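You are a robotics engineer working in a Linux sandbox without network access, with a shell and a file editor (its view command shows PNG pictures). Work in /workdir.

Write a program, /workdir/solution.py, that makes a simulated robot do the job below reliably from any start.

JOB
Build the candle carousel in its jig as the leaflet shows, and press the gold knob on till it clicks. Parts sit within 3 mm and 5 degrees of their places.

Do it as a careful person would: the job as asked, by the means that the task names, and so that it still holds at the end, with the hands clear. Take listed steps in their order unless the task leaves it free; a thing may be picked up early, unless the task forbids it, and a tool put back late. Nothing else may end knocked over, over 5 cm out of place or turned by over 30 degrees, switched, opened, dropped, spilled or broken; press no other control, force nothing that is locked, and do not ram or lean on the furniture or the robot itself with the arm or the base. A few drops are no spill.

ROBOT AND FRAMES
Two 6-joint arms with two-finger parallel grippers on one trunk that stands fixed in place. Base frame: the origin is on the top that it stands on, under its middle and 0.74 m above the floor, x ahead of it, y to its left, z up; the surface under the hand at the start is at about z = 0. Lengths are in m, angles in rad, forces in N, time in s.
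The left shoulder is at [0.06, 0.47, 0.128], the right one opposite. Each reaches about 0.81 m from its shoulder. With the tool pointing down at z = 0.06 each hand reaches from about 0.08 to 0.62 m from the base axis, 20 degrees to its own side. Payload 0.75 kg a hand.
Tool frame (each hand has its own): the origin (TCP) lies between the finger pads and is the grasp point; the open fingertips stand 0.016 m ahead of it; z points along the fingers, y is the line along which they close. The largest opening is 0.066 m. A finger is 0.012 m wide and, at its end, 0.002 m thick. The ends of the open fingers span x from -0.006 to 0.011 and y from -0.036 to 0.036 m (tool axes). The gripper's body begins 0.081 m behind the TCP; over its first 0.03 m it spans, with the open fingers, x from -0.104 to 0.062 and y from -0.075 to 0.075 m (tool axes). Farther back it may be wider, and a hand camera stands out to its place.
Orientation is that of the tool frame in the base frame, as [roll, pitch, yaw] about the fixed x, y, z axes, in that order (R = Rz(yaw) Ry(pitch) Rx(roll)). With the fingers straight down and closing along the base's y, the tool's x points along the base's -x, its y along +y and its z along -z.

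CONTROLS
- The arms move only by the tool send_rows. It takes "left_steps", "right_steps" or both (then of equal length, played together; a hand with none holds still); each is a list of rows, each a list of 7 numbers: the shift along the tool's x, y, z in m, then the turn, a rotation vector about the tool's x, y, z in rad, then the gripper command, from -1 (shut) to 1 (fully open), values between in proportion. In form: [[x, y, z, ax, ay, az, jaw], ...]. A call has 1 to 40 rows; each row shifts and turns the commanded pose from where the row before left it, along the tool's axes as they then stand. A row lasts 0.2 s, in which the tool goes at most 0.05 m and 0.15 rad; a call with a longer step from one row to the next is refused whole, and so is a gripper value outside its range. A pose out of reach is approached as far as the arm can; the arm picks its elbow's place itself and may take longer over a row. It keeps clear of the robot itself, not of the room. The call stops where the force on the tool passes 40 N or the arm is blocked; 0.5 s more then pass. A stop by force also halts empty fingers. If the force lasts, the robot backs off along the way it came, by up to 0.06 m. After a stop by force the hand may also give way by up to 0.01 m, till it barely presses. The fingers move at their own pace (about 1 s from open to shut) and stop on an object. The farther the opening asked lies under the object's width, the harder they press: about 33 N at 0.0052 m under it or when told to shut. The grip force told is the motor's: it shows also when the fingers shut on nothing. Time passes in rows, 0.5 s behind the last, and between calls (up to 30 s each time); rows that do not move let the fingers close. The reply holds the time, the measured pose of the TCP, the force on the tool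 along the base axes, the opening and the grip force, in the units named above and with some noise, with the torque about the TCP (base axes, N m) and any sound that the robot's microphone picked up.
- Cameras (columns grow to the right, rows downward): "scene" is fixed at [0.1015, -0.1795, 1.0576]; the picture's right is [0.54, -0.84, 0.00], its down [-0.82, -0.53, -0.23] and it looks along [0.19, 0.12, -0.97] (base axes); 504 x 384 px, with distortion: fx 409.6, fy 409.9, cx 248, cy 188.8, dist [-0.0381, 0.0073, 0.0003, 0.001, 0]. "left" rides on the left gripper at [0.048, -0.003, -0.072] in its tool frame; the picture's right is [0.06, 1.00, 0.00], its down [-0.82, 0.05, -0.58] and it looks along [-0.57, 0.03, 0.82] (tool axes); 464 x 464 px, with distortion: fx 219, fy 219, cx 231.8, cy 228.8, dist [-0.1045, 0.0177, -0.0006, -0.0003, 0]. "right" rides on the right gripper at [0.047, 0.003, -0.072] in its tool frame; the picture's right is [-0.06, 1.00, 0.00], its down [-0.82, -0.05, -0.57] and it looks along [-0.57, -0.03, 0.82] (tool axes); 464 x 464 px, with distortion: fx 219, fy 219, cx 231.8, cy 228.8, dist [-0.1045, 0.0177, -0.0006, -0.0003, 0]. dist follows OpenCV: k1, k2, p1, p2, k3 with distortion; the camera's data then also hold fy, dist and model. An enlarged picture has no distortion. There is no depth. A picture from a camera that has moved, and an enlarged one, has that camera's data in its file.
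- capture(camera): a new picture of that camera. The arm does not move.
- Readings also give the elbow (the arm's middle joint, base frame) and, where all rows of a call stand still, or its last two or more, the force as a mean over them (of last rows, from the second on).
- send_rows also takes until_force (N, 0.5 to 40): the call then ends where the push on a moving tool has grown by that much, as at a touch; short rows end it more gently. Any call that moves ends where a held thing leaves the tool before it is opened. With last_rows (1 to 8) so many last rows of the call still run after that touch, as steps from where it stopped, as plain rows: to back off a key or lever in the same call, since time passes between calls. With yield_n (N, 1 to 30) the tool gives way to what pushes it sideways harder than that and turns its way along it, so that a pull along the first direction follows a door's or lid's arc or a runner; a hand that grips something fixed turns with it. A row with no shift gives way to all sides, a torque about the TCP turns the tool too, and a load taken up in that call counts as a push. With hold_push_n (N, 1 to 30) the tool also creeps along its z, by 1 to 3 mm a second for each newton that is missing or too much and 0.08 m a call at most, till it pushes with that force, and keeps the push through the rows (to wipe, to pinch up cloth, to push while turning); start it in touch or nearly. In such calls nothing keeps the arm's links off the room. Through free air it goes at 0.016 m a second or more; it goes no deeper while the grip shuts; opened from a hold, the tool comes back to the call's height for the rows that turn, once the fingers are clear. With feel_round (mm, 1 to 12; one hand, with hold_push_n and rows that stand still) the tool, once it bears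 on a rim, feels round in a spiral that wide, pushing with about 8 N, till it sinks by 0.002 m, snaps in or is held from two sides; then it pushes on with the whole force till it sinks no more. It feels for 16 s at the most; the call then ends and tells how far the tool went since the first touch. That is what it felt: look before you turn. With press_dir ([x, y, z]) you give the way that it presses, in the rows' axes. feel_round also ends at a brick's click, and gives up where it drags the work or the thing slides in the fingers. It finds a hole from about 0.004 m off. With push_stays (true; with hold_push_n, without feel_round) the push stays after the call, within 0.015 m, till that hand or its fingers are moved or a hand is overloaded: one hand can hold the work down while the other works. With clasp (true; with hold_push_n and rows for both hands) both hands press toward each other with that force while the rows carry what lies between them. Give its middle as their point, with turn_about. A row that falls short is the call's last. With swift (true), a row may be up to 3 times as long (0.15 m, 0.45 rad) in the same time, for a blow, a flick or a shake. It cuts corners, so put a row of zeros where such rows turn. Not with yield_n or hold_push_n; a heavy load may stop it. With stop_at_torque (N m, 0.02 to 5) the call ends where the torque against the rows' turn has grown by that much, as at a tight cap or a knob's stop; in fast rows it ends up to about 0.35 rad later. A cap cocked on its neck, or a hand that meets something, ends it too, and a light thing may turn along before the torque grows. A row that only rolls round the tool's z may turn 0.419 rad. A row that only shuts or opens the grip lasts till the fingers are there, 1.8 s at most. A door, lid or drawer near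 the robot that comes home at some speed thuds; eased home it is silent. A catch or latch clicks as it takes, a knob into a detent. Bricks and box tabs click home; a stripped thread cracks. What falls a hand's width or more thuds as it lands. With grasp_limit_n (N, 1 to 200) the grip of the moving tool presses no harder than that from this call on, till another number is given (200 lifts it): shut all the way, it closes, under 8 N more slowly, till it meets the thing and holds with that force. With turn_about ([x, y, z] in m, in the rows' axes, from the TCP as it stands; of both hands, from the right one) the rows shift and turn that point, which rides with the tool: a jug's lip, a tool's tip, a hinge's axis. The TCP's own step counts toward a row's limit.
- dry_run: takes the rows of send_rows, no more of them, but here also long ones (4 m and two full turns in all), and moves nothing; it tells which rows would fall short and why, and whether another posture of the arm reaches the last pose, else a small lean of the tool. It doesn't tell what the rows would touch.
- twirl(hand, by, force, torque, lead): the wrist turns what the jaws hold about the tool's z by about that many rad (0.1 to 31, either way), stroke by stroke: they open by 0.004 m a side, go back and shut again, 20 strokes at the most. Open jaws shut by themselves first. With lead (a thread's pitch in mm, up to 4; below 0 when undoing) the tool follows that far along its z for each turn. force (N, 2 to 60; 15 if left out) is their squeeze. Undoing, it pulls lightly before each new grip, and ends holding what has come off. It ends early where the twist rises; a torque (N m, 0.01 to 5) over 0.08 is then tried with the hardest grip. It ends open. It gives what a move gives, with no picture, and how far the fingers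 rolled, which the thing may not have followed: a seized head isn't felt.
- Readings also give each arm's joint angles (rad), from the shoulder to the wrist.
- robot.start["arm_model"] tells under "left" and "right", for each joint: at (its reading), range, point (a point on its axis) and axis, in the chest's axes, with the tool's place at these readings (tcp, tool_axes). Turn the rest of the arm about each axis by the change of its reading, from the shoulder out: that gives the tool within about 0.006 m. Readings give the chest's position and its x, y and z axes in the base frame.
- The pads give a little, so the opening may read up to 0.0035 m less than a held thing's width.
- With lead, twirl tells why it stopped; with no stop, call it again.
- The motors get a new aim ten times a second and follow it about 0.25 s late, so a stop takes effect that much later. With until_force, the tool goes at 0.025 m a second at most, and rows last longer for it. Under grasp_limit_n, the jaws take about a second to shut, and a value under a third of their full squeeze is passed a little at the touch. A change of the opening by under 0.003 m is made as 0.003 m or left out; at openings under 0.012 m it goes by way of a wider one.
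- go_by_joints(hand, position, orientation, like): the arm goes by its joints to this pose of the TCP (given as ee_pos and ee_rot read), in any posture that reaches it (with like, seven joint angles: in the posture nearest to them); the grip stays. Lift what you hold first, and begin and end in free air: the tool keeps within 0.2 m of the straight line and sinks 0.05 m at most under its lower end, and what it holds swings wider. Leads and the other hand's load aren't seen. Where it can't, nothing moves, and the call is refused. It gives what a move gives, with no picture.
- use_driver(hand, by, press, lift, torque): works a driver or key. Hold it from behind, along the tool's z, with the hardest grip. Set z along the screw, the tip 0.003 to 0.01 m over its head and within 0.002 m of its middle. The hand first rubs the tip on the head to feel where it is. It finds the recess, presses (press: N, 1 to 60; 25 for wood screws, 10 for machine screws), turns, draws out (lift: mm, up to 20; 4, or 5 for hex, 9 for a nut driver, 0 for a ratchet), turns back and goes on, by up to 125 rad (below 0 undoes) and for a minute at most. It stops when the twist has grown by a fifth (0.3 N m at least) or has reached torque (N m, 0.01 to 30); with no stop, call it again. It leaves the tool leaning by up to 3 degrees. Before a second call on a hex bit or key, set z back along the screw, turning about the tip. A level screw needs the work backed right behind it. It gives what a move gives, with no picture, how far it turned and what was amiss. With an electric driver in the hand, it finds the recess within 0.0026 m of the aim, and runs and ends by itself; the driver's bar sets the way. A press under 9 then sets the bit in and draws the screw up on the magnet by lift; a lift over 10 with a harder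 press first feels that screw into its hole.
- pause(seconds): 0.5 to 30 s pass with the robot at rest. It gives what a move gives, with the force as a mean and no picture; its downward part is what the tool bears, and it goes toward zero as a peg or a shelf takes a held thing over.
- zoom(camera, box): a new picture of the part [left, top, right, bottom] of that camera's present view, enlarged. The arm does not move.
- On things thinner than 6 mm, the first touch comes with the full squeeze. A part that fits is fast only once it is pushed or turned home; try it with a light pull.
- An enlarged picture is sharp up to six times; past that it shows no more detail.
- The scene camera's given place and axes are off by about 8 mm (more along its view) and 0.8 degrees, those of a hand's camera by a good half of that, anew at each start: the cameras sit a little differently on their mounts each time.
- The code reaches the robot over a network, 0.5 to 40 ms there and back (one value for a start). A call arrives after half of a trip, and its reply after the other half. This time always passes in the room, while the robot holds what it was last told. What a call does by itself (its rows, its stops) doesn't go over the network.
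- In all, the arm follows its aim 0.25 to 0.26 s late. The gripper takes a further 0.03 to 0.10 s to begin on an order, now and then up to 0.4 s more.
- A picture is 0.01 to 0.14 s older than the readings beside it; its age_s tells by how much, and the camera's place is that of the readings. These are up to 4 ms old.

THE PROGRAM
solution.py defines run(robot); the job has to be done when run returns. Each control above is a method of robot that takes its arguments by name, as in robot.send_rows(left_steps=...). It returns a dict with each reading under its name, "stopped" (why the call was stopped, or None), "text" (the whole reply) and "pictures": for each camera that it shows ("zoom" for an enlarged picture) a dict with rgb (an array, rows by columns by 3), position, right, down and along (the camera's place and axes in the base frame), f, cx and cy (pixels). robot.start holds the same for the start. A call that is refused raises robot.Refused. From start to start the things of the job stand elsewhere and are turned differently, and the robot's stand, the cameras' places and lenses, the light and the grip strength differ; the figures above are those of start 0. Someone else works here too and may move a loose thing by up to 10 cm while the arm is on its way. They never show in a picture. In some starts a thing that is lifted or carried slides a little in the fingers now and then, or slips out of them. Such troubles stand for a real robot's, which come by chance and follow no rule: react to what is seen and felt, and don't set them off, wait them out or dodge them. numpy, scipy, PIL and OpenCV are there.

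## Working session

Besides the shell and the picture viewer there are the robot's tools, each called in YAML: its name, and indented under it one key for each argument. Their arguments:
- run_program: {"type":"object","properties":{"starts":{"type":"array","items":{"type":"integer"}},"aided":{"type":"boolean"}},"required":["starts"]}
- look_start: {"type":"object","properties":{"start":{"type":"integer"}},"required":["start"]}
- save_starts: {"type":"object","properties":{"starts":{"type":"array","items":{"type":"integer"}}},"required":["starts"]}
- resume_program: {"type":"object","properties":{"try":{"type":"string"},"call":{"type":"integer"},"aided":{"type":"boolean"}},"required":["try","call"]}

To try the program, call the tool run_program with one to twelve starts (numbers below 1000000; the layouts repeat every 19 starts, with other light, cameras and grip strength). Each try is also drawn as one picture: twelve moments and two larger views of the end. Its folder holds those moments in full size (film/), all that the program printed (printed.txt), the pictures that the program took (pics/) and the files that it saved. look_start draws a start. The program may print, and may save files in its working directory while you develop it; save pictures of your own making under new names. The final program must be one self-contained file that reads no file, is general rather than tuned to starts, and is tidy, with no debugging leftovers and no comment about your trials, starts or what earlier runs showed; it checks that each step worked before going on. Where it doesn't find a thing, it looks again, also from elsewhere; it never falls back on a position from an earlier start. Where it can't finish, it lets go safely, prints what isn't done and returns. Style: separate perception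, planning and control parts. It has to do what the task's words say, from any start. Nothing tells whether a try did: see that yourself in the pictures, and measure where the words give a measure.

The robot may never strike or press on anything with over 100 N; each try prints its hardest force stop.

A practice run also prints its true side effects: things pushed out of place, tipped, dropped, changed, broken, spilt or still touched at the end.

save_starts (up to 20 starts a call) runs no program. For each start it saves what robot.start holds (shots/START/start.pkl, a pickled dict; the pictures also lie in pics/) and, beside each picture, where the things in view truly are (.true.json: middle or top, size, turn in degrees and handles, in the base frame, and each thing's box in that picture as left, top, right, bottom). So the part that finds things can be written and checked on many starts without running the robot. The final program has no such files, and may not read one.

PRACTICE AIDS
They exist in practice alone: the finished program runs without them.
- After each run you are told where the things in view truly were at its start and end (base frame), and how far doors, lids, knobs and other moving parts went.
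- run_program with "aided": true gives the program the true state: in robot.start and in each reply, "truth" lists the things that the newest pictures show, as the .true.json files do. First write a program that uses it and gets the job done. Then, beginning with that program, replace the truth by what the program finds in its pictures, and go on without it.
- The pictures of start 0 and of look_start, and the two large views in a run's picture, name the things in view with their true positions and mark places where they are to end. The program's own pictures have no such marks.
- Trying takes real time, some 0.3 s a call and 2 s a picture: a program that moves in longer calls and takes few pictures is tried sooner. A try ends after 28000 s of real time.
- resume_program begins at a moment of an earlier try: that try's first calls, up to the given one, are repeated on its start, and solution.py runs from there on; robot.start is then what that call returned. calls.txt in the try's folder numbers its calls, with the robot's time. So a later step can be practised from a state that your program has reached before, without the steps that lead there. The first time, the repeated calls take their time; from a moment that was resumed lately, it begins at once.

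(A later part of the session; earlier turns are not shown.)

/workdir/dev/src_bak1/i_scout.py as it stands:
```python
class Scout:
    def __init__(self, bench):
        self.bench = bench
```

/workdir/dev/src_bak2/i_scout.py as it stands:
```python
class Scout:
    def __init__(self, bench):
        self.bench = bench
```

```bash
cd /workdir && cat src/g_hand.py src/h_bench.py
```

```text
# ======================================================================================
# Control
# ======================================================================================

FULL_OPENING = 66 * MM
COMPLIANCE = np.array([3, 2.85, 3.2, 6, 7, 7]) * 1e-3    # of the joints, in rad for a N m


class Trouble(Exception):
    """A step didn't go as meant."""


def pose_in(reply, side):
    return frame(Rotation.from_euler("xyz", reply[side + "_ee_rot"]).as_matrix(), reply[side + "_ee_pos"])


def lens_in(picture):
    axes = np.c_[picture["right"], picture["down"], picture["along"]]
    return frame(Rotation.from_matrix(axes).as_matrix(), picture["position"])


class Link:
    """The robot, with its latest readings."""

    def __init__(self, robot):
        self.robot, self.reply, self.heard = robot, robot.start, ""

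    def call(self, name, **arguments):
        try:
            reply = getattr(self.robot, name)(**arguments)
        except self.robot.Refused as refusal:
            raise Trouble(f"{name} was refused: {refusal}") from refusal
        self.heard += str(reply.get("heard") or "")
        if "left_ee_pos" in reply:
            self.reply = reply
        return reply

    def snapped(self):
        return "snap" in self.heard or "click" in self.heard

    def picture(self, camera, box=None):
        reply = self.call("capture", camera=camera) if box is None else self.call("zoom", camera=camera, box=box)
        return next(iter(reply["pictures"].values()))


class Hand:
    """Moves one arm by its joint angles. A joint hangs off its command by its load and trails
    it by its friction; both are allowed for, and what is left over is learnt on the way."""

    def __init__(self, link, side):
        self.link, self.side = link, side
        self.as_read = Arm(side)
        self.arm = Arm(side, inverse(pose_in(link.reply, side)) @ lens_in(link.reply["pictures"][side]))
        self.aim, self.aim_known = pose_in(link.reply, side), False
        self.asked_opening = FULL_OPENING
        self.learnt = np.zeros((2, 6))
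        self.held, self.in_hand = None, None

    @property
    def joints(self):
        return self.as_read.joints(pose_in(self.link.reply, self.side))

    @property
    def command(self):
        return self.as_read.joints(self.aim)

    @property
    def tool(self):
        return self.arm.tool(self.joints)

    @property
    def opening(self):
        return self.link.reply[self.side + "_grip_width"]

    @property
    def force(self):
        return np.array(self.link.reply[self.side + "_ft_force"])

    @property
    def empty(self):
        return self.opening < 1.5 * MM

    def play(self, joints, way):
        """By how much the joints' readings lie above their commands when they go that way (+1, -1, 0)."""
        torque = weight_torques(joints)
        friction = np.array([3.3, 3.5, 8.5, 3.5, 4, 3]) + np.abs(torque) * (0, 1.7, 0, 0, 0, 0)
        usual = torque * COMPLIANCE - way * friction * 1e-3
        return usual + self.learnt[0] + way * self.learnt[1]

    def send(self, commands, **options):
        """Plays commanded joint angles, one set a row. The robot takes rows to 0.1 mm and
        1 mrad, so each row makes up for what the one before lost."""
        rows = []
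        for pose in self.as_read.tool(np.array(commands)):
            twist = twist_between(self.aim, pose)
            for left in range(int(max(norm(twist[:3]) / 0.048, norm(twist[3:]) / 0.145)) + 1, 0, -1):
                step = twist_between(frame(), inverse(self.aim) @ pose) / left
                shift, spin = step[:3].round(4), step[3:].round(3)
                self.aim = self.aim @ frame(turn(spin), shift)
                rows.append(np.r_[shift, spin, 2 * self.asked_opening / FULL_OPENING - 1].tolist())
        for start in range(0, len(rows), 40):
            reply = self.link.call("send_rows", **{self.side + "_steps": rows[start:start + 40]}, **options)
            if reply["stopped"]:
                self.aim, self.aim_known = self.as_read.tool(self.joints - self.play(self.joints, 0)), False
                raise Trouble(f"the {self.side} arm was stopped: {reply['stopped']}")

    def follow(self, path, learn=False):
        """Goes through joint angles, one set a row."""
        path = np.vstack([self.joints, path])
        ways = np.clip(np.diff(path, axis=0) / 0.0003, -1, 1)
        self.send(path[1:] - self.play(path[1:], ways))
        if learn:
            sure = (np.abs(ways[-1]) == 1) & (ways[-1] * (path[-1] - path[max(-4, -len(path))]) > 0.006)
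            self.learnt += 0.15 * sure * np.clip(self.joints - path[-1], -0.008, 0.008) * (np.ones(6), ways[-1])

    def travel(self, corners):
        """Goes along a path in joint space, slowing down at each corner."""
        path = []
        for start, end in zip(corners, corners[1:]):
            tools = self.arm.tool(np.linspace(start, end, 21))
            twists = twist_between(tools[:-1], tools[1:])
            count = int(20 * max(norm(twists[:, :3]).max() / 0.028, norm(twists[:, 3:]).max() / 0.095)) + 3
            pace = np.minimum(np.minimum(np.arange(count) + 0.7, np.arange(count)[::-1] + 0.4), 1.8)
            path += list(start + np.outer(pace.cumsum() / pace.sum(), end - start))
        self.follow(path, learn=True)

    def line(self, goal, step=0.01, learn=False):
        path = self.arm.straight(self.tool, goal, step)
        if slack(path).min() < -0.12:
            raise Trouble(f"the {self.side} arm doesn't reach")
        self.follow(path, learn)

    def relax(self):
        """Takes the load off the joints, so that friction alone holds them where they are."""
        self.send([self.joints - self.play(self.joints, 0)])

    def jump(self, joints):
        """Goes by the robot's own joint motion, which also makes the commanded pose known."""
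        pose = self.as_read.tool(joints - self.play(joints, 0))
        place, angles = pose[:3, 3].round(4), Rotation.from_matrix(pose[:3, :3]).as_euler("xyz").round(3)
        self.link.call("go_by_joints", hand=self.side, position=place.tolist(), orientation=angles.tolist(),
                       like=list(self.link.reply[self.side + "_joint angles"]))
        self.aim, self.aim_known = frame(Rotation.from_euler("xyz", angles).as_matrix(), place), True

    def grip(self, opening):
        self.asked_opening = np.clip(opening, 0, FULL_OPENING)
        self.send([self.command])

    def view(self, lens, around=None, radius=None):
        """A picture; if a place is given, an enlarged one that shows the radius around it."""
        box = None
        if around is not None:
            wide = View(self.link.robot.start["pictures"][self.side], lens)
            middle, depth = wide.project(around)
            half = np.clip(radius / max(depth, 0.02) * wide.focal[0], wide.size[0] / 12 + 1, wide.size[0] / 2 - 1)
            middle = np.clip(middle, half, wide.size - half)
            box = [int(value) for value in np.r_[middle - half, middle + half]]
        return View(self.link.picture(self.side, box), lens, [self.fingers()])

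    def holds(self):
        """Whether the hand still has what it took; the fingers are given time to shut on nothing."""
        if self.held:
            with contextlib.suppress(Trouble):
                self.grip(0.0)
                self.send([self.command] * 3)
            if self.empty:
                self.held = None
        return self.held is not None

    def shows(self, joints, points):
        """For postures and points: whether the camera has the point in sight, clear of the open fingers."""
        view, tools = View(self.link.robot.start["pictures"][self.side], Body([], self.arm.mount)), self.arm.tool(joints)
        hidden = grown(painted(view, [Body(fingers(FULL_OPENING / MM) + PALM, frame())]) >= 0, 4)
        pixels, depth = view.project((points - tools[:, None, :3, 3]) @ tools[:, :3, :3])
        return view.inside(pixels, 25) & (depth > 0) & (sample(hidden.astype(np.float32), pixels) == 0)

    def lens(self):
        return Body([], self.arm.lens(self.joints))

    def fingers(self):
        return Body(fingers(round(self.opening / MM * 4) / 4), self.tool)

    def bodies(self):
        """What the arm hides from other cameras."""
        fore, tool = self.arm.links(self.joints)
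        return [self.fingers(), Body(PALM, tool), Body([FOREARM_BLOCK], fore)]

    def bulk(self, opening=None):
        """The hand with what it holds, in the tool frame."""
        pieces = [(hand_bulk(round((opening or self.opening) / MM)), np.eye(4))]
        return Bulk.of(pieces + ([(self.held.kind.load, self.in_hand)] if self.held else []))


class Approach:
    """Brings a tool to goals along one direction. After the same run-up every joint trails its
    command alike, so what one run missed by is made up for in the next."""

    def __init__(self, hand, goal, run_up):
        self.hand, self.along, end = hand, unit(run_up), hand.arm.joints(goal)
        back = hand.arm.joints(shifted(goal, run_up)) - end
        self.way = np.where(back > 0, -1, 1)
        self.back = -self.way * np.maximum(np.abs(back), 0.005)
        self.trail, self.runs, self.unloaded, self.beyond = hand.play(end, self.way), 0, hand.force, 0.0

    def run(self, goal):
        """Goes to the start of the run-up, and from there to the goal; tells whether it got there."""
        hand, end, self.beyond = self.hand, self.hand.arm.joints(goal), 0.0
        if slack(end) < -0.15:
            raise Trouble(f"the {hand.side} arm doesn't reach")
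        lead = hand.arm.straight(hand.tool, hand.arm.tool(end + self.back), 8 * MM)
        lead -= self.trail + hand.play(end, -self.way) - hand.play(end, self.way)
        hand.send([*lead, lead[-1], *(end + np.outer(np.linspace(1, 0, 6), self.back) - self.trail)])
        if self.runs and self.short_of(goal) > 3.5 * MM and self.load() > 4:
            return False
        self.runs, self.unloaded = self.runs + 1, hand.force
        self.trail += (hand.joints - hand.command - self.trail) * max(1 / self.runs, 0.5)
        return True

    def short_of(self, goal):
        return (self.hand.tool[:3, 3] - goal[:3, 3]) @ self.along

    def load(self):
        """How much harder than at the end of the last free run the tool is pushed back."""
        return (self.hand.force - self.unloaded) @ self.along

    def go_on(self, goal):
        """Goes farther the same way, a stretch at a time, till the tool is at the goal or meets something."""
        hand = self.hand
        path = hand.arm.straight(*(shifted(pose, -self.beyond * self.along) for pose in (hand.tool, goal)), 2.5 * MM)
        for first in range(0, len(path), 4):
            hand.send(path[first:first + 4] - self.trail)
            if self.load() > 6 and self.short_of(hand.arm.tool(path[first:first + 4][-1])) > self.beyond + 1.5 * MM:
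                return
        for _ in range(3):
            if self.short_of(goal) < 0.6 * MM or self.load() > 3.5:
                break
            self.beyond = min(self.beyond + min(self.short_of(goal), 2.5 * MM), 7.5 * MM)
            hand.send([hand.arm.joints(shifted(goal, -self.beyond * self.along)) - self.trail] * 2)

    def push(self, goal, newtons):
        """Strains the joints so that they push that much harder, and steers the pads back
        toward the line that runs through the goal."""
        hand, pad = self.hand, apply(self.hand.tool, PAD)
        aside = apply(goal, PAD) - pad
        aside -= (aside @ self.along) * self.along
        step = newtons * COMPLIANCE * (-self.along @ hand.arm.slopes(hand.joints, pad))
        step += hand.arm.joints(shifted(hand.tool, 0.7 * aside / max(norm(aside) / (2 * MM), 1))) - hand.joints
        hand.send(hand.command + np.outer((0.5, 1, 1), step))

    def miss(self, goal, points):
        """How far, across the approach, points of the tool frame are from where the goal has them."""
        return norm(np.cross(apply(self.hand.tool, points) - apply(goal, points), self.along)).max()

    def settle(self, goal, points, tolerance, tries=5):
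        """Repeats the run till the points are near enough; stops if the way is barred or the grip changes."""
        opening = self.hand.opening
        for _ in range(tries):
            if not self.run(goal) or abs(self.hand.opening - opening) > MM or self.miss(goal, points) < tolerance:
                break
# ======================================================================================
# The bench: what stands where, and how the hands get about and look at it
# ======================================================================================

LENS_DOUBT = doubt(1.2, 0.3)
MIDDLE = np.array([0.33, 0.0, 0.0])
BASE_CORNERS = np.array([(x, y, BASE_TOP) for x, y in CUP_PLACES]) * MM


class Bench:
    def __init__(self, robot):
        self.link = Link(robot)
        self.hands = [Hand(self.link, side) for side in SHOULDERS]
        self.calibration = Calibration({hand.side: hand.arm for hand in self.hands})
        self.base, self.things, self.calibrated, self.surveyed = None, [Part(FAR_END, frame())], False, False
        self.clearing = None    # for the table's grid: how far around each place the table was seen bare

    def other(self, hand):
        return self.hands[hand is self.hands[0]]

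    def all(self, kind):
        return [thing for thing in self.things if thing.kind is kind]

    def seated(self, kind):
        return [part for part in self.all(kind) if part.seat]

    def parts(self):
        return [thing for thing in self.things if thing.kind in KIT]

    def loose(self, kind):
        return [part for part in self.all(kind) if not part.seat]

    def reseat(self):
        """Lets the snowmen follow the turntable, which spins freely."""
        for part in self.seated(SNOWMAN):
            part.pose = part.seat.pose_for(SNOWMAN, part.pose)

    def fixtures(self):
        """The room taken up by what doesn't move."""
        return Bulk.of([(POLE, frame()), *((TURRET, hand.arm.root) for hand in self.hands),
                        *((thing.kind.bulk, thing.pose) for thing in self.all(LEAFLET))])

    def room(self, hand, bulk=None, without=(), other_arm=True):
        """The room for one hand, among all things but those left out."""
        other = self.other(hand)
        pieces = [(BOUNDS, frame()), (POLE, frame()), (TURRET, other.arm.root)]
        pieces += [(thing.kind.bulk, thing.pose) for thing in self.things if thing not in (*without, hand.held)]
        if other_arm:
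            fore, tool = other.arm.links(other.joints)
            pieces += [(other.bulk(), tool), (FOREARM_BULK, fore)]
        tall = not self.surveyed or any(part is not hand.held for part in self.loose(TURNTABLE))
        return Room(hand.arm, bulk or hand.bulk(), Bulk.of(pieces), 0.205 if tall else 0.085)

    def route(self, hand, joints):
        """A clear path for a hand as things stand; or None."""
        if not hand.aim_known:
            hand.jump(hand.joints)
        room = self.room(hand)
        alone = self.room(hand, other_arm=False).gaps(joints[None])[0, 0]
        return room.route(hand.joints, joints) if room.gaps(joints[None])[0, 0] >= min(alone, 0.03) else None

    def go(self, hand, joints):
        """Takes a hand to a posture by a clear path; the other hand makes way if it has to."""
        if norm((joints - hand.joints) * LEVERS) < 0.01:
            return
        corners, other = self.route(hand, joints), self.other(hand)
        if corners is None and norm((other.joints - other.arm.parked()) * LEVERS) > 0.03:
            self.park(other)
            corners = self.route(hand, joints)
        if corners is None:
            raise Trouble(f"no clear way for the {hand.side} arm")
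        hand.travel(corners)

    def park(self, hand):
        if norm((hand.joints - hand.arm.parked()) * LEVERS) > 0.03:
            corners = self.route(hand, hand.arm.parked())
            if corners is None:
                raise Trouble(f"no clear way back for the {hand.side} arm")
            hand.travel(corners)

    def view(self, hand, lens, around=None, radius=None):
        view = hand.view(lens, around, radius)
        view.riders += self.other(hand).bodies()
        return view

    def viewpoints(self, hand, target, distances, slopes, merit, gap=0.025):
        """Clear postures for a look at the target, those with the most merit first."""
        joints = viewpoints(hand.arm, target, distances, slopes)
        room = self.room(hand, other_arm=self.other(hand).held is not None)
        joints = joints[(room.gaps(joints) > (gap, room.floor - 0.02)).all(1)]
        return joints[np.argsort(-merit(joints))] if len(joints) else joints

    def visibility(self, hand, joints, points):
        """For postures and points: whether the hand's camera shows the point with nothing known in the way."""
        scene = [thing for thing in self.things if not any(thing is each.held for each in self.hands)]
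        if self.other(hand).held:
            scene += self.other(hand).bodies()
        seen, eyes = hand.shows(joints, points), hand.arm.lens(joints)[:, :3, 3]
        for point, column in zip(points, seen.T):
            if column.any():
                column[column] = cast(scene, point, unit(eyes[column] - point))[0] > norm(eyes[column] - point)
        return seen

    def free_spots(self, kind, lean):
        """Bare places on the table with room for a part that leans so, those between the two arms first."""
        places = np.c_[DICE.uniform(0.14, 0.52, 900), DICE.uniform(-0.4, 0.4, 900), np.zeros(900)]
        poses = frames(about(2, DICE.uniform(-np.pi, np.pi, 900)), places) @ kind.tipped(lean)
        poses = poses[gaps(kind.load, poses, self.room(self.hands[0], other_arm=False).with_turret)[:, 0] > 0.025]
        outline = kind.load.balls[:, :3] @ np.swapaxes(poses[:, :3, :3], 1, 2) + poses[:, None, :3, 3]
        poses = poses[sample(self.clearing, (outline[..., :2] - np.min(TABLE, 1)) / PITCH).min(1) > 8 * MM]
        return [Spot(pose) for pose in poses[np.argsort(norm(poses[:, :3, 3] - (0.25, 0, 0)))]]

    def wake(self):
        """Lifts the hands from wherever they stand and parks them."""
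        for hand in self.hands:
            inward = unit((SHOULDERS[hand.side] - hand.tool[:3, 3]) * (1, 1, 0))
            hand.send(hand.arm.straight(hand.tool, shifted(hand.tool, 0.07 * (UP + inward)), 0.02))
            hand.jump(hand.arm.parked())

    def meet_base(self, hand):
        """Looks for the base with a hand whose errors aren't known yet."""
        self.calibration.base_sights[hand.side] = []
        aims = [MIDDLE + (0, y, 0) for y in (0, -0.25, 0.25)] + [MIDDLE - (0.15, 0, 0)] * 2
        for aim in [self.base.point(0)] + aims if self.base else aims:
            for _ in range(4):
                self.go(hand, self.fresh_viewpoint(hand, aim, (0.33, 0.45), (45, 75)))
                view = self.view(hand, hand.lens())
                if (aim := green_patch(view)) is None:
                    break
                base = fit_base(view, aim)
                if base.support > 0.55 and hand.shows(hand.joints[None], apply(base.pose, BASE_CORNERS)).all():
                    if self.base is None:
                        self.base = Part(BASE, base.pose)
                        self.things.append(self.base)
                        self.calibration.place = np.r_[base.pose[:2, 3], yaw_of(base.pose)]
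                    apart = yaw_of(self.base.pose) - yaw_of(base.pose)
                    base.pose = base.pose @ standing(0, 0, 0, apart - wrap(apart, np.pi / 2))
                    return self.learn(hand, view.lens, base)
        raise Trouble("the base wasn't found")

    def fresh_viewpoint(self, hand, target, distances, slopes):
        """A viewpoint for a base at the target, in a posture unlike those that it was seen from."""
        known = np.array([sight[0] for sight in self.calibration.base_sights[hand.side]] + [hand.joints])

        def merit(joints):
            novelty = norm((joints[:, None] - known) * (1, 1, 1, 0.8, 1, 0.5)).min(1)
            return (np.minimum(novelty, 0.9) - 3 * norm(hand.arm.tool(joints)[:, :3, 3] - target)
                    + 0.8 * hand.shows(joints, target + 1.3 * BASE_CORNERS).mean(1))

        for more in (0, 0.15, 0.3):
            for joints in self.viewpoints(hand, target, (distances[0], distances[1] + more),
                                          (slopes[0] - 60 * more, slopes[1]), merit):
                return joints
        raise Trouble(f"the {hand.side} hand finds no viewpoint")

    def learn(self, hand, lens, base):
        self.calibration.saw_base(hand.side, hand.joints, lens, base.pose)
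        self.calibration.solve()
        self.base.pose = self.calibration.base

    def study_fingers(self, hand, wide):
        """Finds how the camera sits on the hand from where it shows the fingertips."""
        grip, lens = hand.fingers(), hand.lens()
        wide.lens, wide.riders = lens, []
        doubts = {lens: doubt(6, 0.6)}
        fit([wide], [grip], doubts, (24, 18, 12, 8, 5), [grip])
        close = hand.view(lens, apply(grip.pose, (0, 0, 0.008)), hand.opening / 2 + 0.02)
        close.riders = []
        fit([wide, close], [grip], doubts, (6, 4, 3, 2), [grip])
        if grip.support > 0.55:
            self.calibration.saw_fingers(hand.side, lens, grip.pose)

    def study_base(self, hand):
        """Looks at the base from a new posture. Tells how much better it would fit the pictures
        turned by a quarter, which moves only the holes for the pillars."""
        self.go(hand, self.fresh_viewpoint(hand, self.base.point(0), (0.28, 0.42), (35, 88)))
        lens = hand.lens()
        views = [self.view(hand, lens)]
        fit(views, self.things, {lens: doubt(8, 2)}, (16, 10, 6, 4), [self.base])
        views.append(self.view(hand, lens, self.base.point(0.02), 0.125))
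        fit(views, self.things, {lens: doubt(8, 2)}, (5, 3, 2, 2), [self.base])
        poses = [self.base.pose @ standing(0, 0, 0, yaw) for yaw in (0, np.pi / 2)]
        as_is, turned = (likelihoods(views, Part(BASE, pose), pose[None], [], 1.0, most=2000)[0] for pose in poses)
        if self.base.support > 0.55:
            self.learn(hand, lens, self.base)
        elif len(self.calibration.base_sights[hand.side]) < 3:
            self.meet_base(hand)
            return 0.0
        if len(self.calibration.finger_sights[hand.side]) < 3:
            self.study_fingers(hand, views[0])
        return turned - as_is

    def calibrate(self):
        """Has each hand look at the base, and at its own fingers, in several postures."""
        for_turning = 0.0
        self.wake()
        for hand in self.hands:
            self.meet_base(hand)
            for opening in (0.066, 0.02, 0.04) * 6:
                hand.asked_opening = opening if len(self.calibration.finger_sights[hand.side]) < 3 else FULL_OPENING
                for_turning += self.study_base(hand)
                if len(self.calibration.base_sights[hand.side]) >= 7:
                    break
            else:
                raise Trouble(f"the {hand.side} hand's camera doesn't show the base well")
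            hand.asked_opening = FULL_OPENING
            self.park(hand)
        self.calibration.solve()
        self.base.pose = self.calibration.base @ standing(0, 0, 0, np.pi / 2 * (for_turning > 0))
        self.calibrated = True
```

```bash
cd /workdir && cat src/i_scout.py src/k_job.py
```

```text
# ======================================================================================
# The bench: taking stock of the parts
# ======================================================================================

TILES = [(0, 0, 0.5, 0.5), (0.5, 0, 1, 0.5), (0.25, 0.25, 0.75, 0.75)]    # of a hand's picture, where no finger is


class Stocktaking:
    """Brings the bench's list of things into line with pictures of the table."""

    def __init__(self, bench, wide, close):
        self.bench, self.wide, self.close = bench, wide, close
        self.colours = [Colours(view) for view in wide]

    def take(self):
        """Known parts are checked first. The others are looked for standing, then lying or in
        the seats that are being filled, and at last in any attitude."""
        bench = self.bench
        bare = sum(each.through(each.bare, table_grid(PITCH))[0] for each in self.colours) > 0.7
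        bench.clearing = cv2.distanceTransform(bare.astype(np.uint8), cv2.DIST_L2, 5) * np.float32(PITCH)
        self.account([bench.base])
        if bench.all(FAR_END):
            self.find_leaflet()
        for part in sorted(bench.parts(), key=lambda part: part.kind is not TURNTABLE):
            self.check(part)
        self.account(bench.all(LEAFLET) + [part for part in bench.parts() if part.support > SURE])
        for kind in self.short():
            self.search(kind, self.likely(kind, [0], kind.levels))
        for kind in self.short():
            self.search(kind, self.likely(kind, [kind.lying], [0]))
        if (step := next_step(bench)) and step[0] in self.short():
            self.search(step[0], [raised(seat.pose, seat.mouth * share) for share in (0, 0.5, 1) for seat in step[1]])
        for kind in self.short():
            leans = np.arange(0, 130 if kind.lying else 25, 12) * DEG
            self.search(kind, self.likely(kind, leans, np.arange(0, 50, 8) * MM))
        if not bench.all(RACK) and not bench.seated(TURNTABLE):
            self.add_racks()

    def short(self):
        """The kinds of which too few have been found for sure."""
        return [kind for kind in KIT if sum(part.support > SURE for part in self.bench.all(kind)) < kind.count]

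    def account(self, things):
        for each in self.colours:
            each.explain(things)

    def likely(self, kind, leans, levels):
        """The poses that the colours speak for most; those near the base count for more."""
        poses, scores = sightings(self.colours, kind, attitudes_of(kind, leans, levels), self.bench.fixtures())
        scores -= 0.4 * norm(poses[:, :3, 3] - self.bench.base.point(0))
        return [poses[k] for k in itertools.islice(peaks(kind, poses, scores, 0.02), kind.count + 12)]

    def find_leaflet(self):
        found = [examine(self.wide, LEAFLET, pose, [], 12 * MM) for pose in self.likely(LEAFLET, [0], [0])[:3]]
        if found and max(part.support for part in found) > SEEN:
            self.bench.things.remove(*self.bench.all(FAR_END))
            self.bench.things.append(max(found, key=lambda part: part.support))

    def check(self, part):
        """Looks for a known part where it was. A seated one may be hard to see and has the benefit of the doubt."""
        bench = self.bench
        seen = examine(self.close, part.kind, part.pose, [thing for thing in bench.things if thing is not part], 5 * MM)
        bears = any(part in other.seat.carriers for other in bench.parts() if other.seat)
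        if not part.seat or (seen.support > WELL_SEEN and not part.seat.holds(seen, lax=2) and not bears):
            part.pose, part.seat = seen.pose, None
        elif part.kind is TURNTABLE and seen.support > SEEN:
            part.pose = part.seat.pose_for(TURNTABLE, seen.pose)
            bench.reseat()
        part.support = seen.support + (0.2 if part.seat else 0)
        if part.support < SEEN and (seen.showing > 30 and not bears or not part.seat):
            bench.things.remove(part)

    def search(self, kind, poses):
        """Examines the poses till the kind's count is made up, and keeps the parts that are best borne out."""
        bench = self.bench
        for number, pose in enumerate(poses):
            if number > 2 and kind not in self.short():
                break
            scene = [thing for thing in bench.things if thing.kind not in KIT or not thing.overlaps(Part(kind, pose))]
            part = examine(self.close, kind, pose, scene, 12 * MM)
            rivals = [other for other in bench.parts() if other.overlaps(part)]
            if part.support > SEEN and all(other.support < (SEEN if other.seat else part.support) for other in rivals):
                bench.things = [thing for thing in bench.things if thing not in rivals] + [part]
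        for part in sorted(bench.all(kind), key=lambda part: -part.support)[kind.count:]:
            bench.things.remove(part)
        self.account([part for part in bench.all(kind) if part.support > SURE])

    def add_racks(self):
        """Candles and pillars come in racks, which run from each to its neighbour."""
        for kind in (CANDLE, PILLAR):
            feet = [part.point(0) for part in self.bench.loose(kind) if part.upright]
            for foot in feet if len(feet) > 1 else ():
                along = sorted(np.array(feet) - foot, key=norm)[1]
                self.bench.things.append(Part(RACK, standing(*foot[:2], 0, np.arctan2(along[1], along[0]))))


class Scout:
    """Looks the table over with the hands' cameras and finds where every part is."""

    def __init__(self, bench):
        self.bench, self.wide, self.close = bench, [], []

    def plan_round(self, count, wanted):
        """Postures for each hand that, together, show the wanted places from several sides."""
        bench, hands, postures, seen, ways = self.bench, [], [], [], []
        for hand in bench.hands:
            hand.asked_opening = FULL_OPENING
            joints = np.vstack([bench.viewpoints(hand, wanted, (0.28, 0.48), (45, 90), slack) for _ in range(5)])
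            rays = wanted - hand.arm.lens(joints)[:, None, :3, 3]
            hands, postures = hands + [hand] * len(joints), postures + list(joints)
            seen.append(hand.shows(joints, wanted) * np.clip((SIGHT - 0.05 - norm(rays)) / 0.15, 0, 1))
            ways.append(unit(rays))
        seen, ways, chosen = np.vstack(seen), np.vstack(ways), []
        gains = seen / np.sqrt(seen.sum(0) + 5) / (1 + (norm(wanted - bench.base.point(0)) / 0.45) ** 6)
        for _ in range(count):
            chosen.append(gains.sum(1).argmax())
            gains *= 1 - seen[chosen[-1]] * (0.6 + 0.4 * np.exp(-(norm(ways - ways[chosen[-1]]) / 0.4) ** 2))
        return {hand: [postures[k] for k in chosen if hands[k] is hand] for hand in bench.hands}

    def look_round(self, count):
        """Takes whole and enlarged pictures of what isn't yet known to be bare table."""
        bench = self.bench
        wanted = table_grid(PITCH)[::11, 11:-33:11][bench.clearing[::11, 11:-33:11] < 0.03]
        wanted = np.vstack([wanted + 0.005 * UP, wanted + 0.1 * UP])
        wanted = wanted[depth_outside(bench.fixtures().planes, wanted) > 0.02]
        for hand, postures in self.plan_round(count, wanted).items():
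            while postures:
                corners = bench.route(hand, postures.pop(norm((postures - hand.joints) * LEVERS).argmin()))
                if corners is not None:
                    hand.travel(corners)
                    self.wide.append(view := bench.view(hand, hand.lens()))
                    boxes = (np.array(TILES) * np.tile(view.size, 2)).astype(int).tolist()
                    self.close += [View(bench.link.picture(hand.side, box), view.lens, view.riders) for box in boxes]
            bench.park(hand)

    def survey(self):
        """Finds every part anew, and looks from more places while one is missing."""
        bench, self.wide, self.close = self.bench, [], []
        bench.surveyed, bench.clearing = False, np.zeros(table_grid(PITCH).shape[:2], np.float32)
        for count in (10, 6, 6):
            self.look_round(count)
            Stocktaking(bench, self.wide, self.close).take()
            bench.surveyed = all(len(bench.all(kind)) == kind.count for kind in KIT)
            if bench.surveyed:
                break
# ======================================================================================
# Assembly: the whole job
# ======================================================================================

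MOST_ROUNDS, MOST_IN_A_ROW = 25, 6    # of mishaps: in all, and with no part seated between them


class Job:
    def __init__(self, robot):
        self.bench = Bench(robot)
        self.scout, self.fitter = Scout(self.bench), Fitter(self.bench)
        self.mishaps, self.seat, self.to_judge = 0, None, [KNOB, FAN, BAR]

    def build(self):
        """Fills the seats in the leaflet's order, after moving aside what would get hemmed in."""
        while step := next_step(self.bench):
            planner = Planner(self.bench, max(LEAST_GAP - self.mishaps // 2 * 1.5 * MM, MM), whim=0.3 * self.mishaps)
            move = planner.move_aside(self.to_judge[0]) if self.to_judge else planner.move(*step)
            if move:
                self.seat = move.seat
                self.fitter.make(move)
                self.mishaps *= isinstance(move.seat, Spot)
            self.to_judge = self.to_judge[1:]

    def clear_hands(self):
        for hand in sorted(self.bench.hands, key=lambda hand: hand.held is None):
            with contextlib.suppress(Trouble):
                self.fitter.clear(hand, self.seat)
        for hand in self.bench.hands * 2:
            with contextlib.suppress(Trouble):
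                hand.asked_opening = hand.opening
                self.bench.park(hand)

    def work(self):
        """Each round takes stock and builds on from there, so the last one checks the finished carousel."""
        bench = self.bench
        for _ in range(MOST_ROUNDS):
            try:
                if not bench.calibrated:
                    bench.calibrate()
                self.scout.survey()
                if not next_step(bench):
                    return
                self.build()
            except Trouble as trouble:
                print(f"Mishap: {trouble}.")
                self.mishaps += 1
            self.clear_hands()
            if self.mishaps >= MOST_IN_A_ROW:
                return

    def report(self):
        missing = [f"{kind.count - len(self.bench.seated(kind))} x {kind.name}"
                   for kind in KIT if len(self.bench.seated(kind)) < kind.count]
        print("Not done, still to fit: " + ", ".join(missing) if missing else "The carousel is built and its knob pressed on.")


def run(robot):
    job = Job(robot)
    job.work()
    job.report()
```

```bash
cd /workdir && cat src/j_fit.py
```

```text
# ======================================================================================
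# Assembly: watching a part closely
# ======================================================================================

IN_HAND = doubt(4, (0.6, 3, 0.6))    # in the tool's axes: a held part can turn only about the pads
SET_DOWN = doubt(3, (3, 3, 5))
SEATED = {TURNTABLE: doubt((0.4, 0.4, 0.3), (0.3, 0.3, 5)), PILLAR: doubt(0.3, 0.15)}


def squared(kind, in_hand):
    """A part's pose in the tool frame, turned so that its sides lie flat against the pads."""
    across = in_hand[1, :3]
    flat = unit(across * ((0, 1, 0) if kind is BAR else (1, 1, 0)))
    rot = in_hand[:3, :3] @ swing(flat, across)
    return frame(rot, PAD - rot @ apply(inverse(in_hand), PAD))


def slips(part, tool, angles):
    """Poses that a held part takes if it turns about the pads by those angles and slides down between them."""
    pad = apply(tool, PAD)
    drops = np.arange(-4 * MM, part.heights[1] - pad[2] + 9 * MM, MM)
    return (frames(turn(np.outer(angles, tool[:3, 1]))[:, None], pad - np.outer(drops, UP)) @ shifted(part.pose, -pad)).reshape(-1, 4, 4)


class Glance:
    """Pictures of one part from one hand or both. At a seat, the cameras' places and what
    carries the seat are fitted along with the part."""

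    def __init__(self, bench, part, hands, seat):
        self.bench, self.part, kind = bench, part, part.kind
        lenses = {hand: hand.lens() for hand in hands if hand}
        self.wide, self.close = [bench.view(hand, lens) for hand, lens in lenses.items()], []
        sights = [(foot + 5 * MM * UP, min(kind.radius, 0.02 if kind is BAR else 0.03) + 0.02) for foot in kind.feet]
        for hand, lens in lenses.items():
            whole = [(kind.centre, kind.size)] if kind.height > 0.05 and hand is not hands[0] else []
            self.close += [bench.view(hand, lens, apply(part.pose, point), radius) for point, radius in sights + whole]
        self.doubts, self.expected, self.anchors = {}, {}, []
        if seat and not isinstance(seat, Spot):
            self.anchors = [bench.base]
            for lens in lenses.values():
                self.doubts[lens], self.expected[lens] = LENS_DOUBT, lens.pose
            for carrier in bench.seated(TURNTABLE) + bench.seated(PILLAR):
                if carrier in seat.carriers or (kind is BAR and carrier.kind is TURNTABLE):
                    self.doubts[carrier] = SEATED[carrier.kind]
                    self.expected[carrier] = carrier.seat.pose_for(carrier.kind, carrier.pose)

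    def likeliest(self, groups, count):
        """The poses, out of groups of similar ones, that the pictures speak for most."""
        part = self.part
        scene = [thing for thing in self.bench.things if thing is not part]
        scores = [likelihoods(self.wide, Part(part.kind, typical), poses, scene, 2.0) for typical, poses in groups]
        poses = np.vstack([poses for _, poses in groups])
        return [poses[k] for k in itertools.islice(peaks(part.kind, poses, np.concatenate(scores), 4 * MM), count)]

    def fit(self, starts, doubts, expect=lambda pose: pose):
        """Fits the part from each of the starting poses, and keeps the best fit."""
        part, things, doubts = self.part, self.bench.things, {self.part: doubts, **self.doubts}

        def fitting():
            expected = {part: expect(part.pose), **self.expected}
            fit(self.wide, things, doubts, (10, 6, 4), self.anchors, expected)
            fit(self.wide + self.close, things, doubts, (6, 4, 3, 2), self.anchors, expected)

        best_fit(part, starts, doubts, fitting)
        self.bench.reseat()


def apart(kind, one, other):
    """How far the ends of a part are from each other in two poses."""
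    points = np.array([*kind.feet, kind.height * UP])
    return norm(apply(one, points) - apply(other, points)).max()


class Watcher:
    """Finds exactly where a part is before it is gripped, while it is held and once it is let go."""

    def __init__(self, bench):
        self.bench = bench

    def inspect(self, hand, part, reach):
        """Fits a loose part, which may be off by the reach, in the hand's pictures."""
        bench, kind, lens, before = self.bench, part.kind, hand.lens(), Part(part.kind, part.pose)
        views = [bench.view(hand, lens), bench.view(hand, lens, part.middle, kind.size + reach)]
        scene, doubts = [thing for thing in bench.things if thing is not part], {part: resting_doubt(part)}

        def fitting():
            fit(views[:1], bench.things, doubts, (6, 4), expected={part: before.pose})
            fit(views, bench.things, doubts, (6, 4, 3, 2), expected={part: before.pose})

        best_fit(part, [best_place(views[1], kind, [before.pose], scene, reach)[0]], doubts, fitting)
        if part.support < WELL_SEEN:
            best_fit(part, [part.pose, before.pose], doubts, fitting)
        if part.support < SEEN or norm(part.middle - before.middle) > reach:
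            part.pose = before.pose
            raise Trouble(f"the {kind.name} isn't where it was")

    def watch(self, hand, seat=None, helper=None):
        """Finds how the held part sits in the fingers, where it may have slid or turned."""
        part, kind = hand.held, hand.held.kind
        for _ in range(2):
            tool = hand.tool
            before = part.pose = tool @ hand.in_hand
            glance, doubts = Glance(self.bench, part, [hand, helper], seat), firmness(IN_HAND, tool[:3, :3])
            if hand.empty:
                raise Trouble(f"the {kind.name} has slipped out")

            def expect(pose):
                return tool @ squared(kind, inverse(tool) @ pose)

            slid = glance.likeliest([(before, slips(part, tool, np.arange(-12, 13, 1.5) * DEG))], 1)
            glance.fit([before] + [pose for pose in slid if apart(kind, pose, before) > 3.5 * MM], doubts, expect)
            if part.support < WELL_SEEN:
                groups = [slips(Part(kind, before), tool, (angle + np.arange(-4.5, 5, 3)) * DEG) for angle in range(-96, 97, 12)]
                slid = glance.likeliest([(poses[len(poses) // 2 + 4], poses) for poses in groups], 3)
                glance.fit([part.pose] + slid, doubts, expect)
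            if part.support > SEEN:
                hand.in_hand = inverse(tool) @ part.pose
                if apart(kind, part.pose, before) < 8 * MM:
                    break
        if part.support < SEEN:
            part.pose = tool @ hand.in_hand
            raise Trouble(f"the {kind.name} can't be made out in the fingers")

    def confirm(self, part, hands, seat):
        """Checks that a part that has been let go is where it belongs."""
        glance, kind, before = Glance(self.bench, part, hands, seat), part.kind, part.pose
        risen = glance.likeliest([(before, raised(before, np.arange(-3, 15) * MM))], 1)
        glance.fit([before] + [pose for pose in risen if apart(kind, pose, before) > 3.5 * MM], SET_DOWN)
        if isinstance(seat, Spot) and part.support > SEEN and lean_of(inverse(seat.pose) @ part.pose) < 8 * DEG:
            part.pose = shifted(seat.pose_for(kind, part.pose), (part.point(0) - seat.pose[:3, 3]) * (1, 1, 0))
        elif part.support > SEEN and seat.holds(part):
            part.pose, part.seat = seat.pose_for(kind, part.pose), seat
        else:
            raise Trouble(f"the {kind.name} doesn't sit right")

    def post_helper(self, hand, seat):
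        """Puts the other hand where its camera sees the seat's mouth from the side; None if it can't."""
        bench, helper, kind = self.bench, self.bench.other(hand), hand.held.kind
        target = apply(seat.pose, seat.gates[-1, 0] * UP)
        own = unit((hand.arm.lens(hand.joints)[:3, 3] - target)[:2])
        around = np.array([(9, 0, 5), (-9, 0, 5), (0, 9, 5), (0, -9, 5), (0, 0, 25), (0, 0, 45)]) * MM
        points = target + ((kind.feet @ seat.pose[:3, :3].T)[:, None] + around).reshape(-1, 3)

        def merit(joints):
            eyes = helper.arm.lens(joints)[:, :3, 3]
            across = np.abs(unit((eyes - target)[:, :2]) @ (own[1], -own[0]))
            return (3 * bench.visibility(helper, joints, points).mean(1) + across - 5 * norm(eyes - target)
                    - unit(eyes - target)[:, 2] - 0.15 * norm((joints - helper.joints) * LEVERS))

        helper.asked_opening = FULL_OPENING
        for joints in bench.viewpoints(helper, target, (0.14, 0.4), (8, 45), merit, gap=0.04)[:3]:
            corners = bench.route(helper, joints)
            if corners is not None:
                helper.travel(corners)
                return helper
        return None


# ======================================================================================
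# Assembly: taking one part to its seat
# ======================================================================================

RUN_UP = 14 * MM
HARDEST_PRESS = 30    # N


class Fitter:
    """Picks parts up and sets them into their seats, checking each move by eye."""

    def __init__(self, bench):
        self.bench, self.watcher = bench, Watcher(bench)
        self.planner = Planner(bench, least_gap=MM, least_slack=-0.1)

    def make(self, move):
        """Carries out a move; if placing fails with the part still in hand, it is begun once more."""
        hand, part, seat = move.hand, move.part, move.seat
        self.grasp(hand, part, move.tool)
        if not seat.engages(part):
            self.lift(hand, part.heights[0] + lift_of(part.kind))
        try:
            self.place(hand, seat)
        except Trouble:
            if not hand.holds():
                raise
            self.back_out(hand, seat)
            self.place(hand, seat)

    def grasp(self, hand, part, tool):
        """Grips a loose part. The first look is from above its top, as it may have been moved."""
        bench, kind, planned, inspect = self.bench, part.kind, part.pose, self.watcher.inspect

        def goal():
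            return part.aligned(planned) @ inverse(planned) @ tool

        hand.asked_opening = min(kind.width + 2 * ENTRY_SLACK, FULL_OPENING)
        rise = max(part.heights[1] + 25 * MM - backed(tool, APPROACH)[2, 3], 25 * MM)
        bench.go(hand, hand.arm.joints(raised(backed(tool, APPROACH), rise)))
        inspect(hand, part, 12 * MM)
        hand.line(backed(goal(), APPROACH))
        approach = Approach(hand, goal(), -RUN_UP * tool[:3, 2])
        inspect(hand, part, 6 * MM)
        for _ in range(2):
            approach.run(backed(goal(), 18 * MM))
        inspect(hand, part, 4 * MM)
        for _ in range(4):
            arrived = approach.run(goal())
            miss = np.abs(apply(inverse(goal()) @ hand.tool, PAD) - PAD)
            if not arrived or (miss < np.array([1.5, 1.0, 1.5]) * MM).all():
                break
        if norm(miss) > 4 * MM:
            raise Trouble(f"the fingers don't get round the {kind.name}")
        hand.relax()
        hand.grip(0.0)
        if not kind.least_width - 3.5 * MM < hand.opening < kind.width + 1.5 * MM:
            hand.grip(kind.width + 2 * ENTRY_SLACK)
            raise Trouble(f"the grip on the {kind.name} is wrong")
        hand.held, hand.in_hand = part, inverse(hand.tool) @ part.pose

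    def lift(self, hand, level):
        """Raises the held part straight up till it is seen to hang above the level, clear of all else."""
        part = hand.held
        for _ in range(5):
            tools = raised(hand.tool, max(level - part.heights[0], 0) + np.arange(16) * 8 * MM)
            joints = hand.arm.joints(tools)
            clear = self.bench.room(hand, other_arm=False).gaps(joints)[:, 0]
            hand.line(tools[(np.minimum(clear, 6 * MM) - (slack(joints) < -0.1)).argmax()], 8 * MM)
            self.watcher.watch(hand)
            if part.heights[0] > level - 8 * MM:
                return
        raise Trouble(f"the {part.kind.name} doesn't come clear")

    def holding(self, hand, seat, height):
        """The tool pose that holds the part in line with its seat at a height over it."""
        return seat.pose_for(hand.held.kind, hand.tool @ hand.in_hand, height) @ inverse(hand.in_hand)

    def over(self, hand, seat):
        """The merit of the best way to seat the held part, and the tool pose in which it waits for that."""
        kind = hand.held.kind
        merit, tool = self.planner.placing(self.planner.room(hand, kind, EXIT_SLACK), kind, seat, inverse(hand.in_hand))
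        return merit, raised(tool, seat.mouth + hover_of(kind))

    def carry(self, hand, seat):
        merit, tool = self.over(hand, seat)
        if merit == -np.inf:
            raise Trouble(f"the {hand.held.kind.name} can't be seated with this grip")
        self.bench.go(hand, hand.arm.joints(tool))
        hand.held.pose = hand.tool @ hand.in_hand

    def place(self, hand, seat):
        """Carries the held part to its seat, lowers it in, lets go and checks that it sits."""
        part, helper = hand.held, None
        if not seat.engages(part):
            self.carry(hand, seat)
        if isinstance(seat, Spot):
            self.watcher.watch(hand)
            self.set_down(hand, seat)
        else:
            helper = self.watcher.post_helper(hand, seat)
            self.lower(hand, seat, helper)
        self.release(hand)
        self.watcher.confirm(part, [hand, helper], seat)

    def set_down(self, hand, spot):
        approach = Approach(hand, self.holding(hand, spot, spot.mouth), RUN_UP * UP)
        approach.run(self.holding(hand, spot, spot.mouth))
        approach.go_on(self.holding(hand, spot, -MM))
        hand.held.pose = hand.tool @ hand.in_hand

    def release(self, hand):
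        """Opens the fingers as far as there is room for, and draws the hand back."""
        kind, slacks = hand.held.kind, np.linspace(EXIT_SLACK, ENTRY_SLACK + 2 * MM, 5)
        joints = hand.arm.joints(backed(hand.tool, APPROACH * np.array([0, 0.3, 0.6, 1])))
        clear = [min(self.planner.room(hand, kind, beside).gaps(joints)[:, 0].min(), beside) for beside in slacks]
        hand.relax()
        hand.grip(kind.width + 2 * slacks[np.argmax(clear)])
        hand.held = None
        hand.line(backed(hand.tool, APPROACH), 6 * MM)

    def lower(self, hand, seat, helper):
        """Lines the part up just above each gate, lowers it through and pushes it home. What is
        done next depends on where the part is seen to be."""
        part, lined, stuck, misses = hand.held, None, False, 0
        self.watcher.watch(hand, seat, helper)
        approach = Approach(hand, self.holding(hand, seat, seat.mouth), RUN_UP * UP)
        while misses < 10:
            self.check_room(hand, seat)
            beside, height = seat.offset(part)
            ahead = [gate for gate in seat.gates if height > gate[0] - 1.5 * MM or beside > 4 * MM]
            if not ahead and not stuck:
                if self.push_home(hand, seat, helper, approach):
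                    return
                stuck, misses = True, misses + 2
                continue
            gate, play = ahead[0] if ahead else seat.gates[-1]
            above = self.holding(hand, seat, gate + 3 * MM)
            if lined == gate and beside < play * (1 + misses / 4):
                approach.go_on(self.holding(hand, seat, max(gate - 4 * MM, 0)))
                lined, misses = None, misses + (gate == seat.gates[-1, 0])
            elif approach.runs and lined is None and height > gate + 1.5 * MM and gate < seat.mouth:
                approach.go_on(above)
                lined = gate
            else:
                approach.settle(above, apply(hand.in_hand, part.kind.feet), 0.7 * play)
                lined, stuck, misses = gate, False, misses + (lined == gate)
            self.watcher.watch(hand, seat, helper)
        raise Trouble(f"the {part.kind.name} doesn't go in")

    def check_room(self, hand, seat):
        """A part that has slid or turned in the fingers may leave the hand no room at the seat."""
        joints = hand.arm.joints(np.array([self.holding(hand, seat, height) for height in (0, seat.mouth)]))
        if self.planner.room(hand, hand.held.kind, 0).gaps(joints).min() < -MM or slack(joints).min() < -0.15:
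            raise Trouble(f"the {hand.held.kind.name} has shifted too far in the fingers")

    def push_home(self, hand, seat, helper, approach):
        """Lowers the part the rest of the way, and tells whether it got there."""
        part, self.bench.link.heard = hand.held, ""
        for _ in range(2):
            grip = hand.in_hand
            approach.go_on(self.holding(hand, seat, 0.0))
            self.watcher.watch(hand, seat, helper)
            if seat.offset(part)[1] < 1.2 * MM or apart(part.kind, grip, hand.in_hand) < 1.5 * MM:
                break
        if part.kind is KNOB:
            return self.press(hand, seat, helper, approach)
        for _ in range(2):
            if seat.offset(part)[1] < 1.2 * MM or approach.load() > 9:
                break
            approach.push(self.holding(hand, seat, 0.0), 3)
            self.watcher.watch(hand, seat, helper)
        return seat.offset(part)[1] < 1.5 * MM

    def press(self, hand, seat, helper, approach):
        """Presses the knob straight down, harder and harder, till it snaps on."""
        goal, link = self.holding(hand, seat, 0.0), self.bench.link
        for _ in range(25):
            if link.snapped() or approach.load() > HARDEST_PRESS:
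                break
            approach.push(goal, 2.5)
        pressed = approach.load() > HARDEST_PRESS
        hand.relax()
        self.watcher.watch(hand, seat, helper)
        return link.snapped() or (pressed and seat.offset(hand.held)[1] < MM)

    def back_out(self, hand, seat=None):
        """Takes the held part up and away from what it may be touching."""
        part = hand.held
        part.pose = hand.tool @ hand.in_hand
        near = seat and seat.offset(part)[0] < 0.03
        self.lift(hand, max(seat.pose[2, 3] + seat.mouth + 0.02 if near else 0, part.heights[0] + 0.01))

    def put_away(self, hand):
        """Sets the held part down on the table, standing if the grip allows it."""
        kind = hand.held.kind
        for lean in (0, kind.lying, lean_of(hand.tool @ hand.in_hand)):
            merits = {spot: self.over(hand, spot)[0] for spot in self.bench.free_spots(kind, lean)[:25]}
            if max(merits.values(), default=-np.inf) > -np.inf:
                spot = max(merits, key=merits.get)
                self.carry(hand, spot)
                return self.set_down(hand, spot)
        raise Trouble(f"there is no place to set the {kind.name} down")

    def withdraw(self, hand):
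        """Takes an empty hand out from among things: back along its fingers or upward, whichever is clearer."""
        room, steps = self.bench.room(hand), np.arange(6) * 0.01
        ways = [hand.arm.joints(tools) for tools in (backed(hand.tool, steps), raised(hand.tool, steps))]
        clear = [room.gaps(way).min(1) - (slack(way) < -0.1) for way in ways]
        if clear[0][0] < 0.04:
            hand.follow(ways[np.argmax([each.min() + each.mean() for each in clear])][1:])

    def clear(self, hand, seat=None):
        """Frees a hand after a mishap: sets down what it still holds, and draws it back."""
        if hand.holds():
            with contextlib.suppress(Trouble):
                self.back_out(hand, seat)
            with contextlib.suppress(Trouble):
                if hand.holds():
                    self.put_away(hand)
        if hand.holds():
            self.release(hand)
        else:
            self.withdraw(hand)
```

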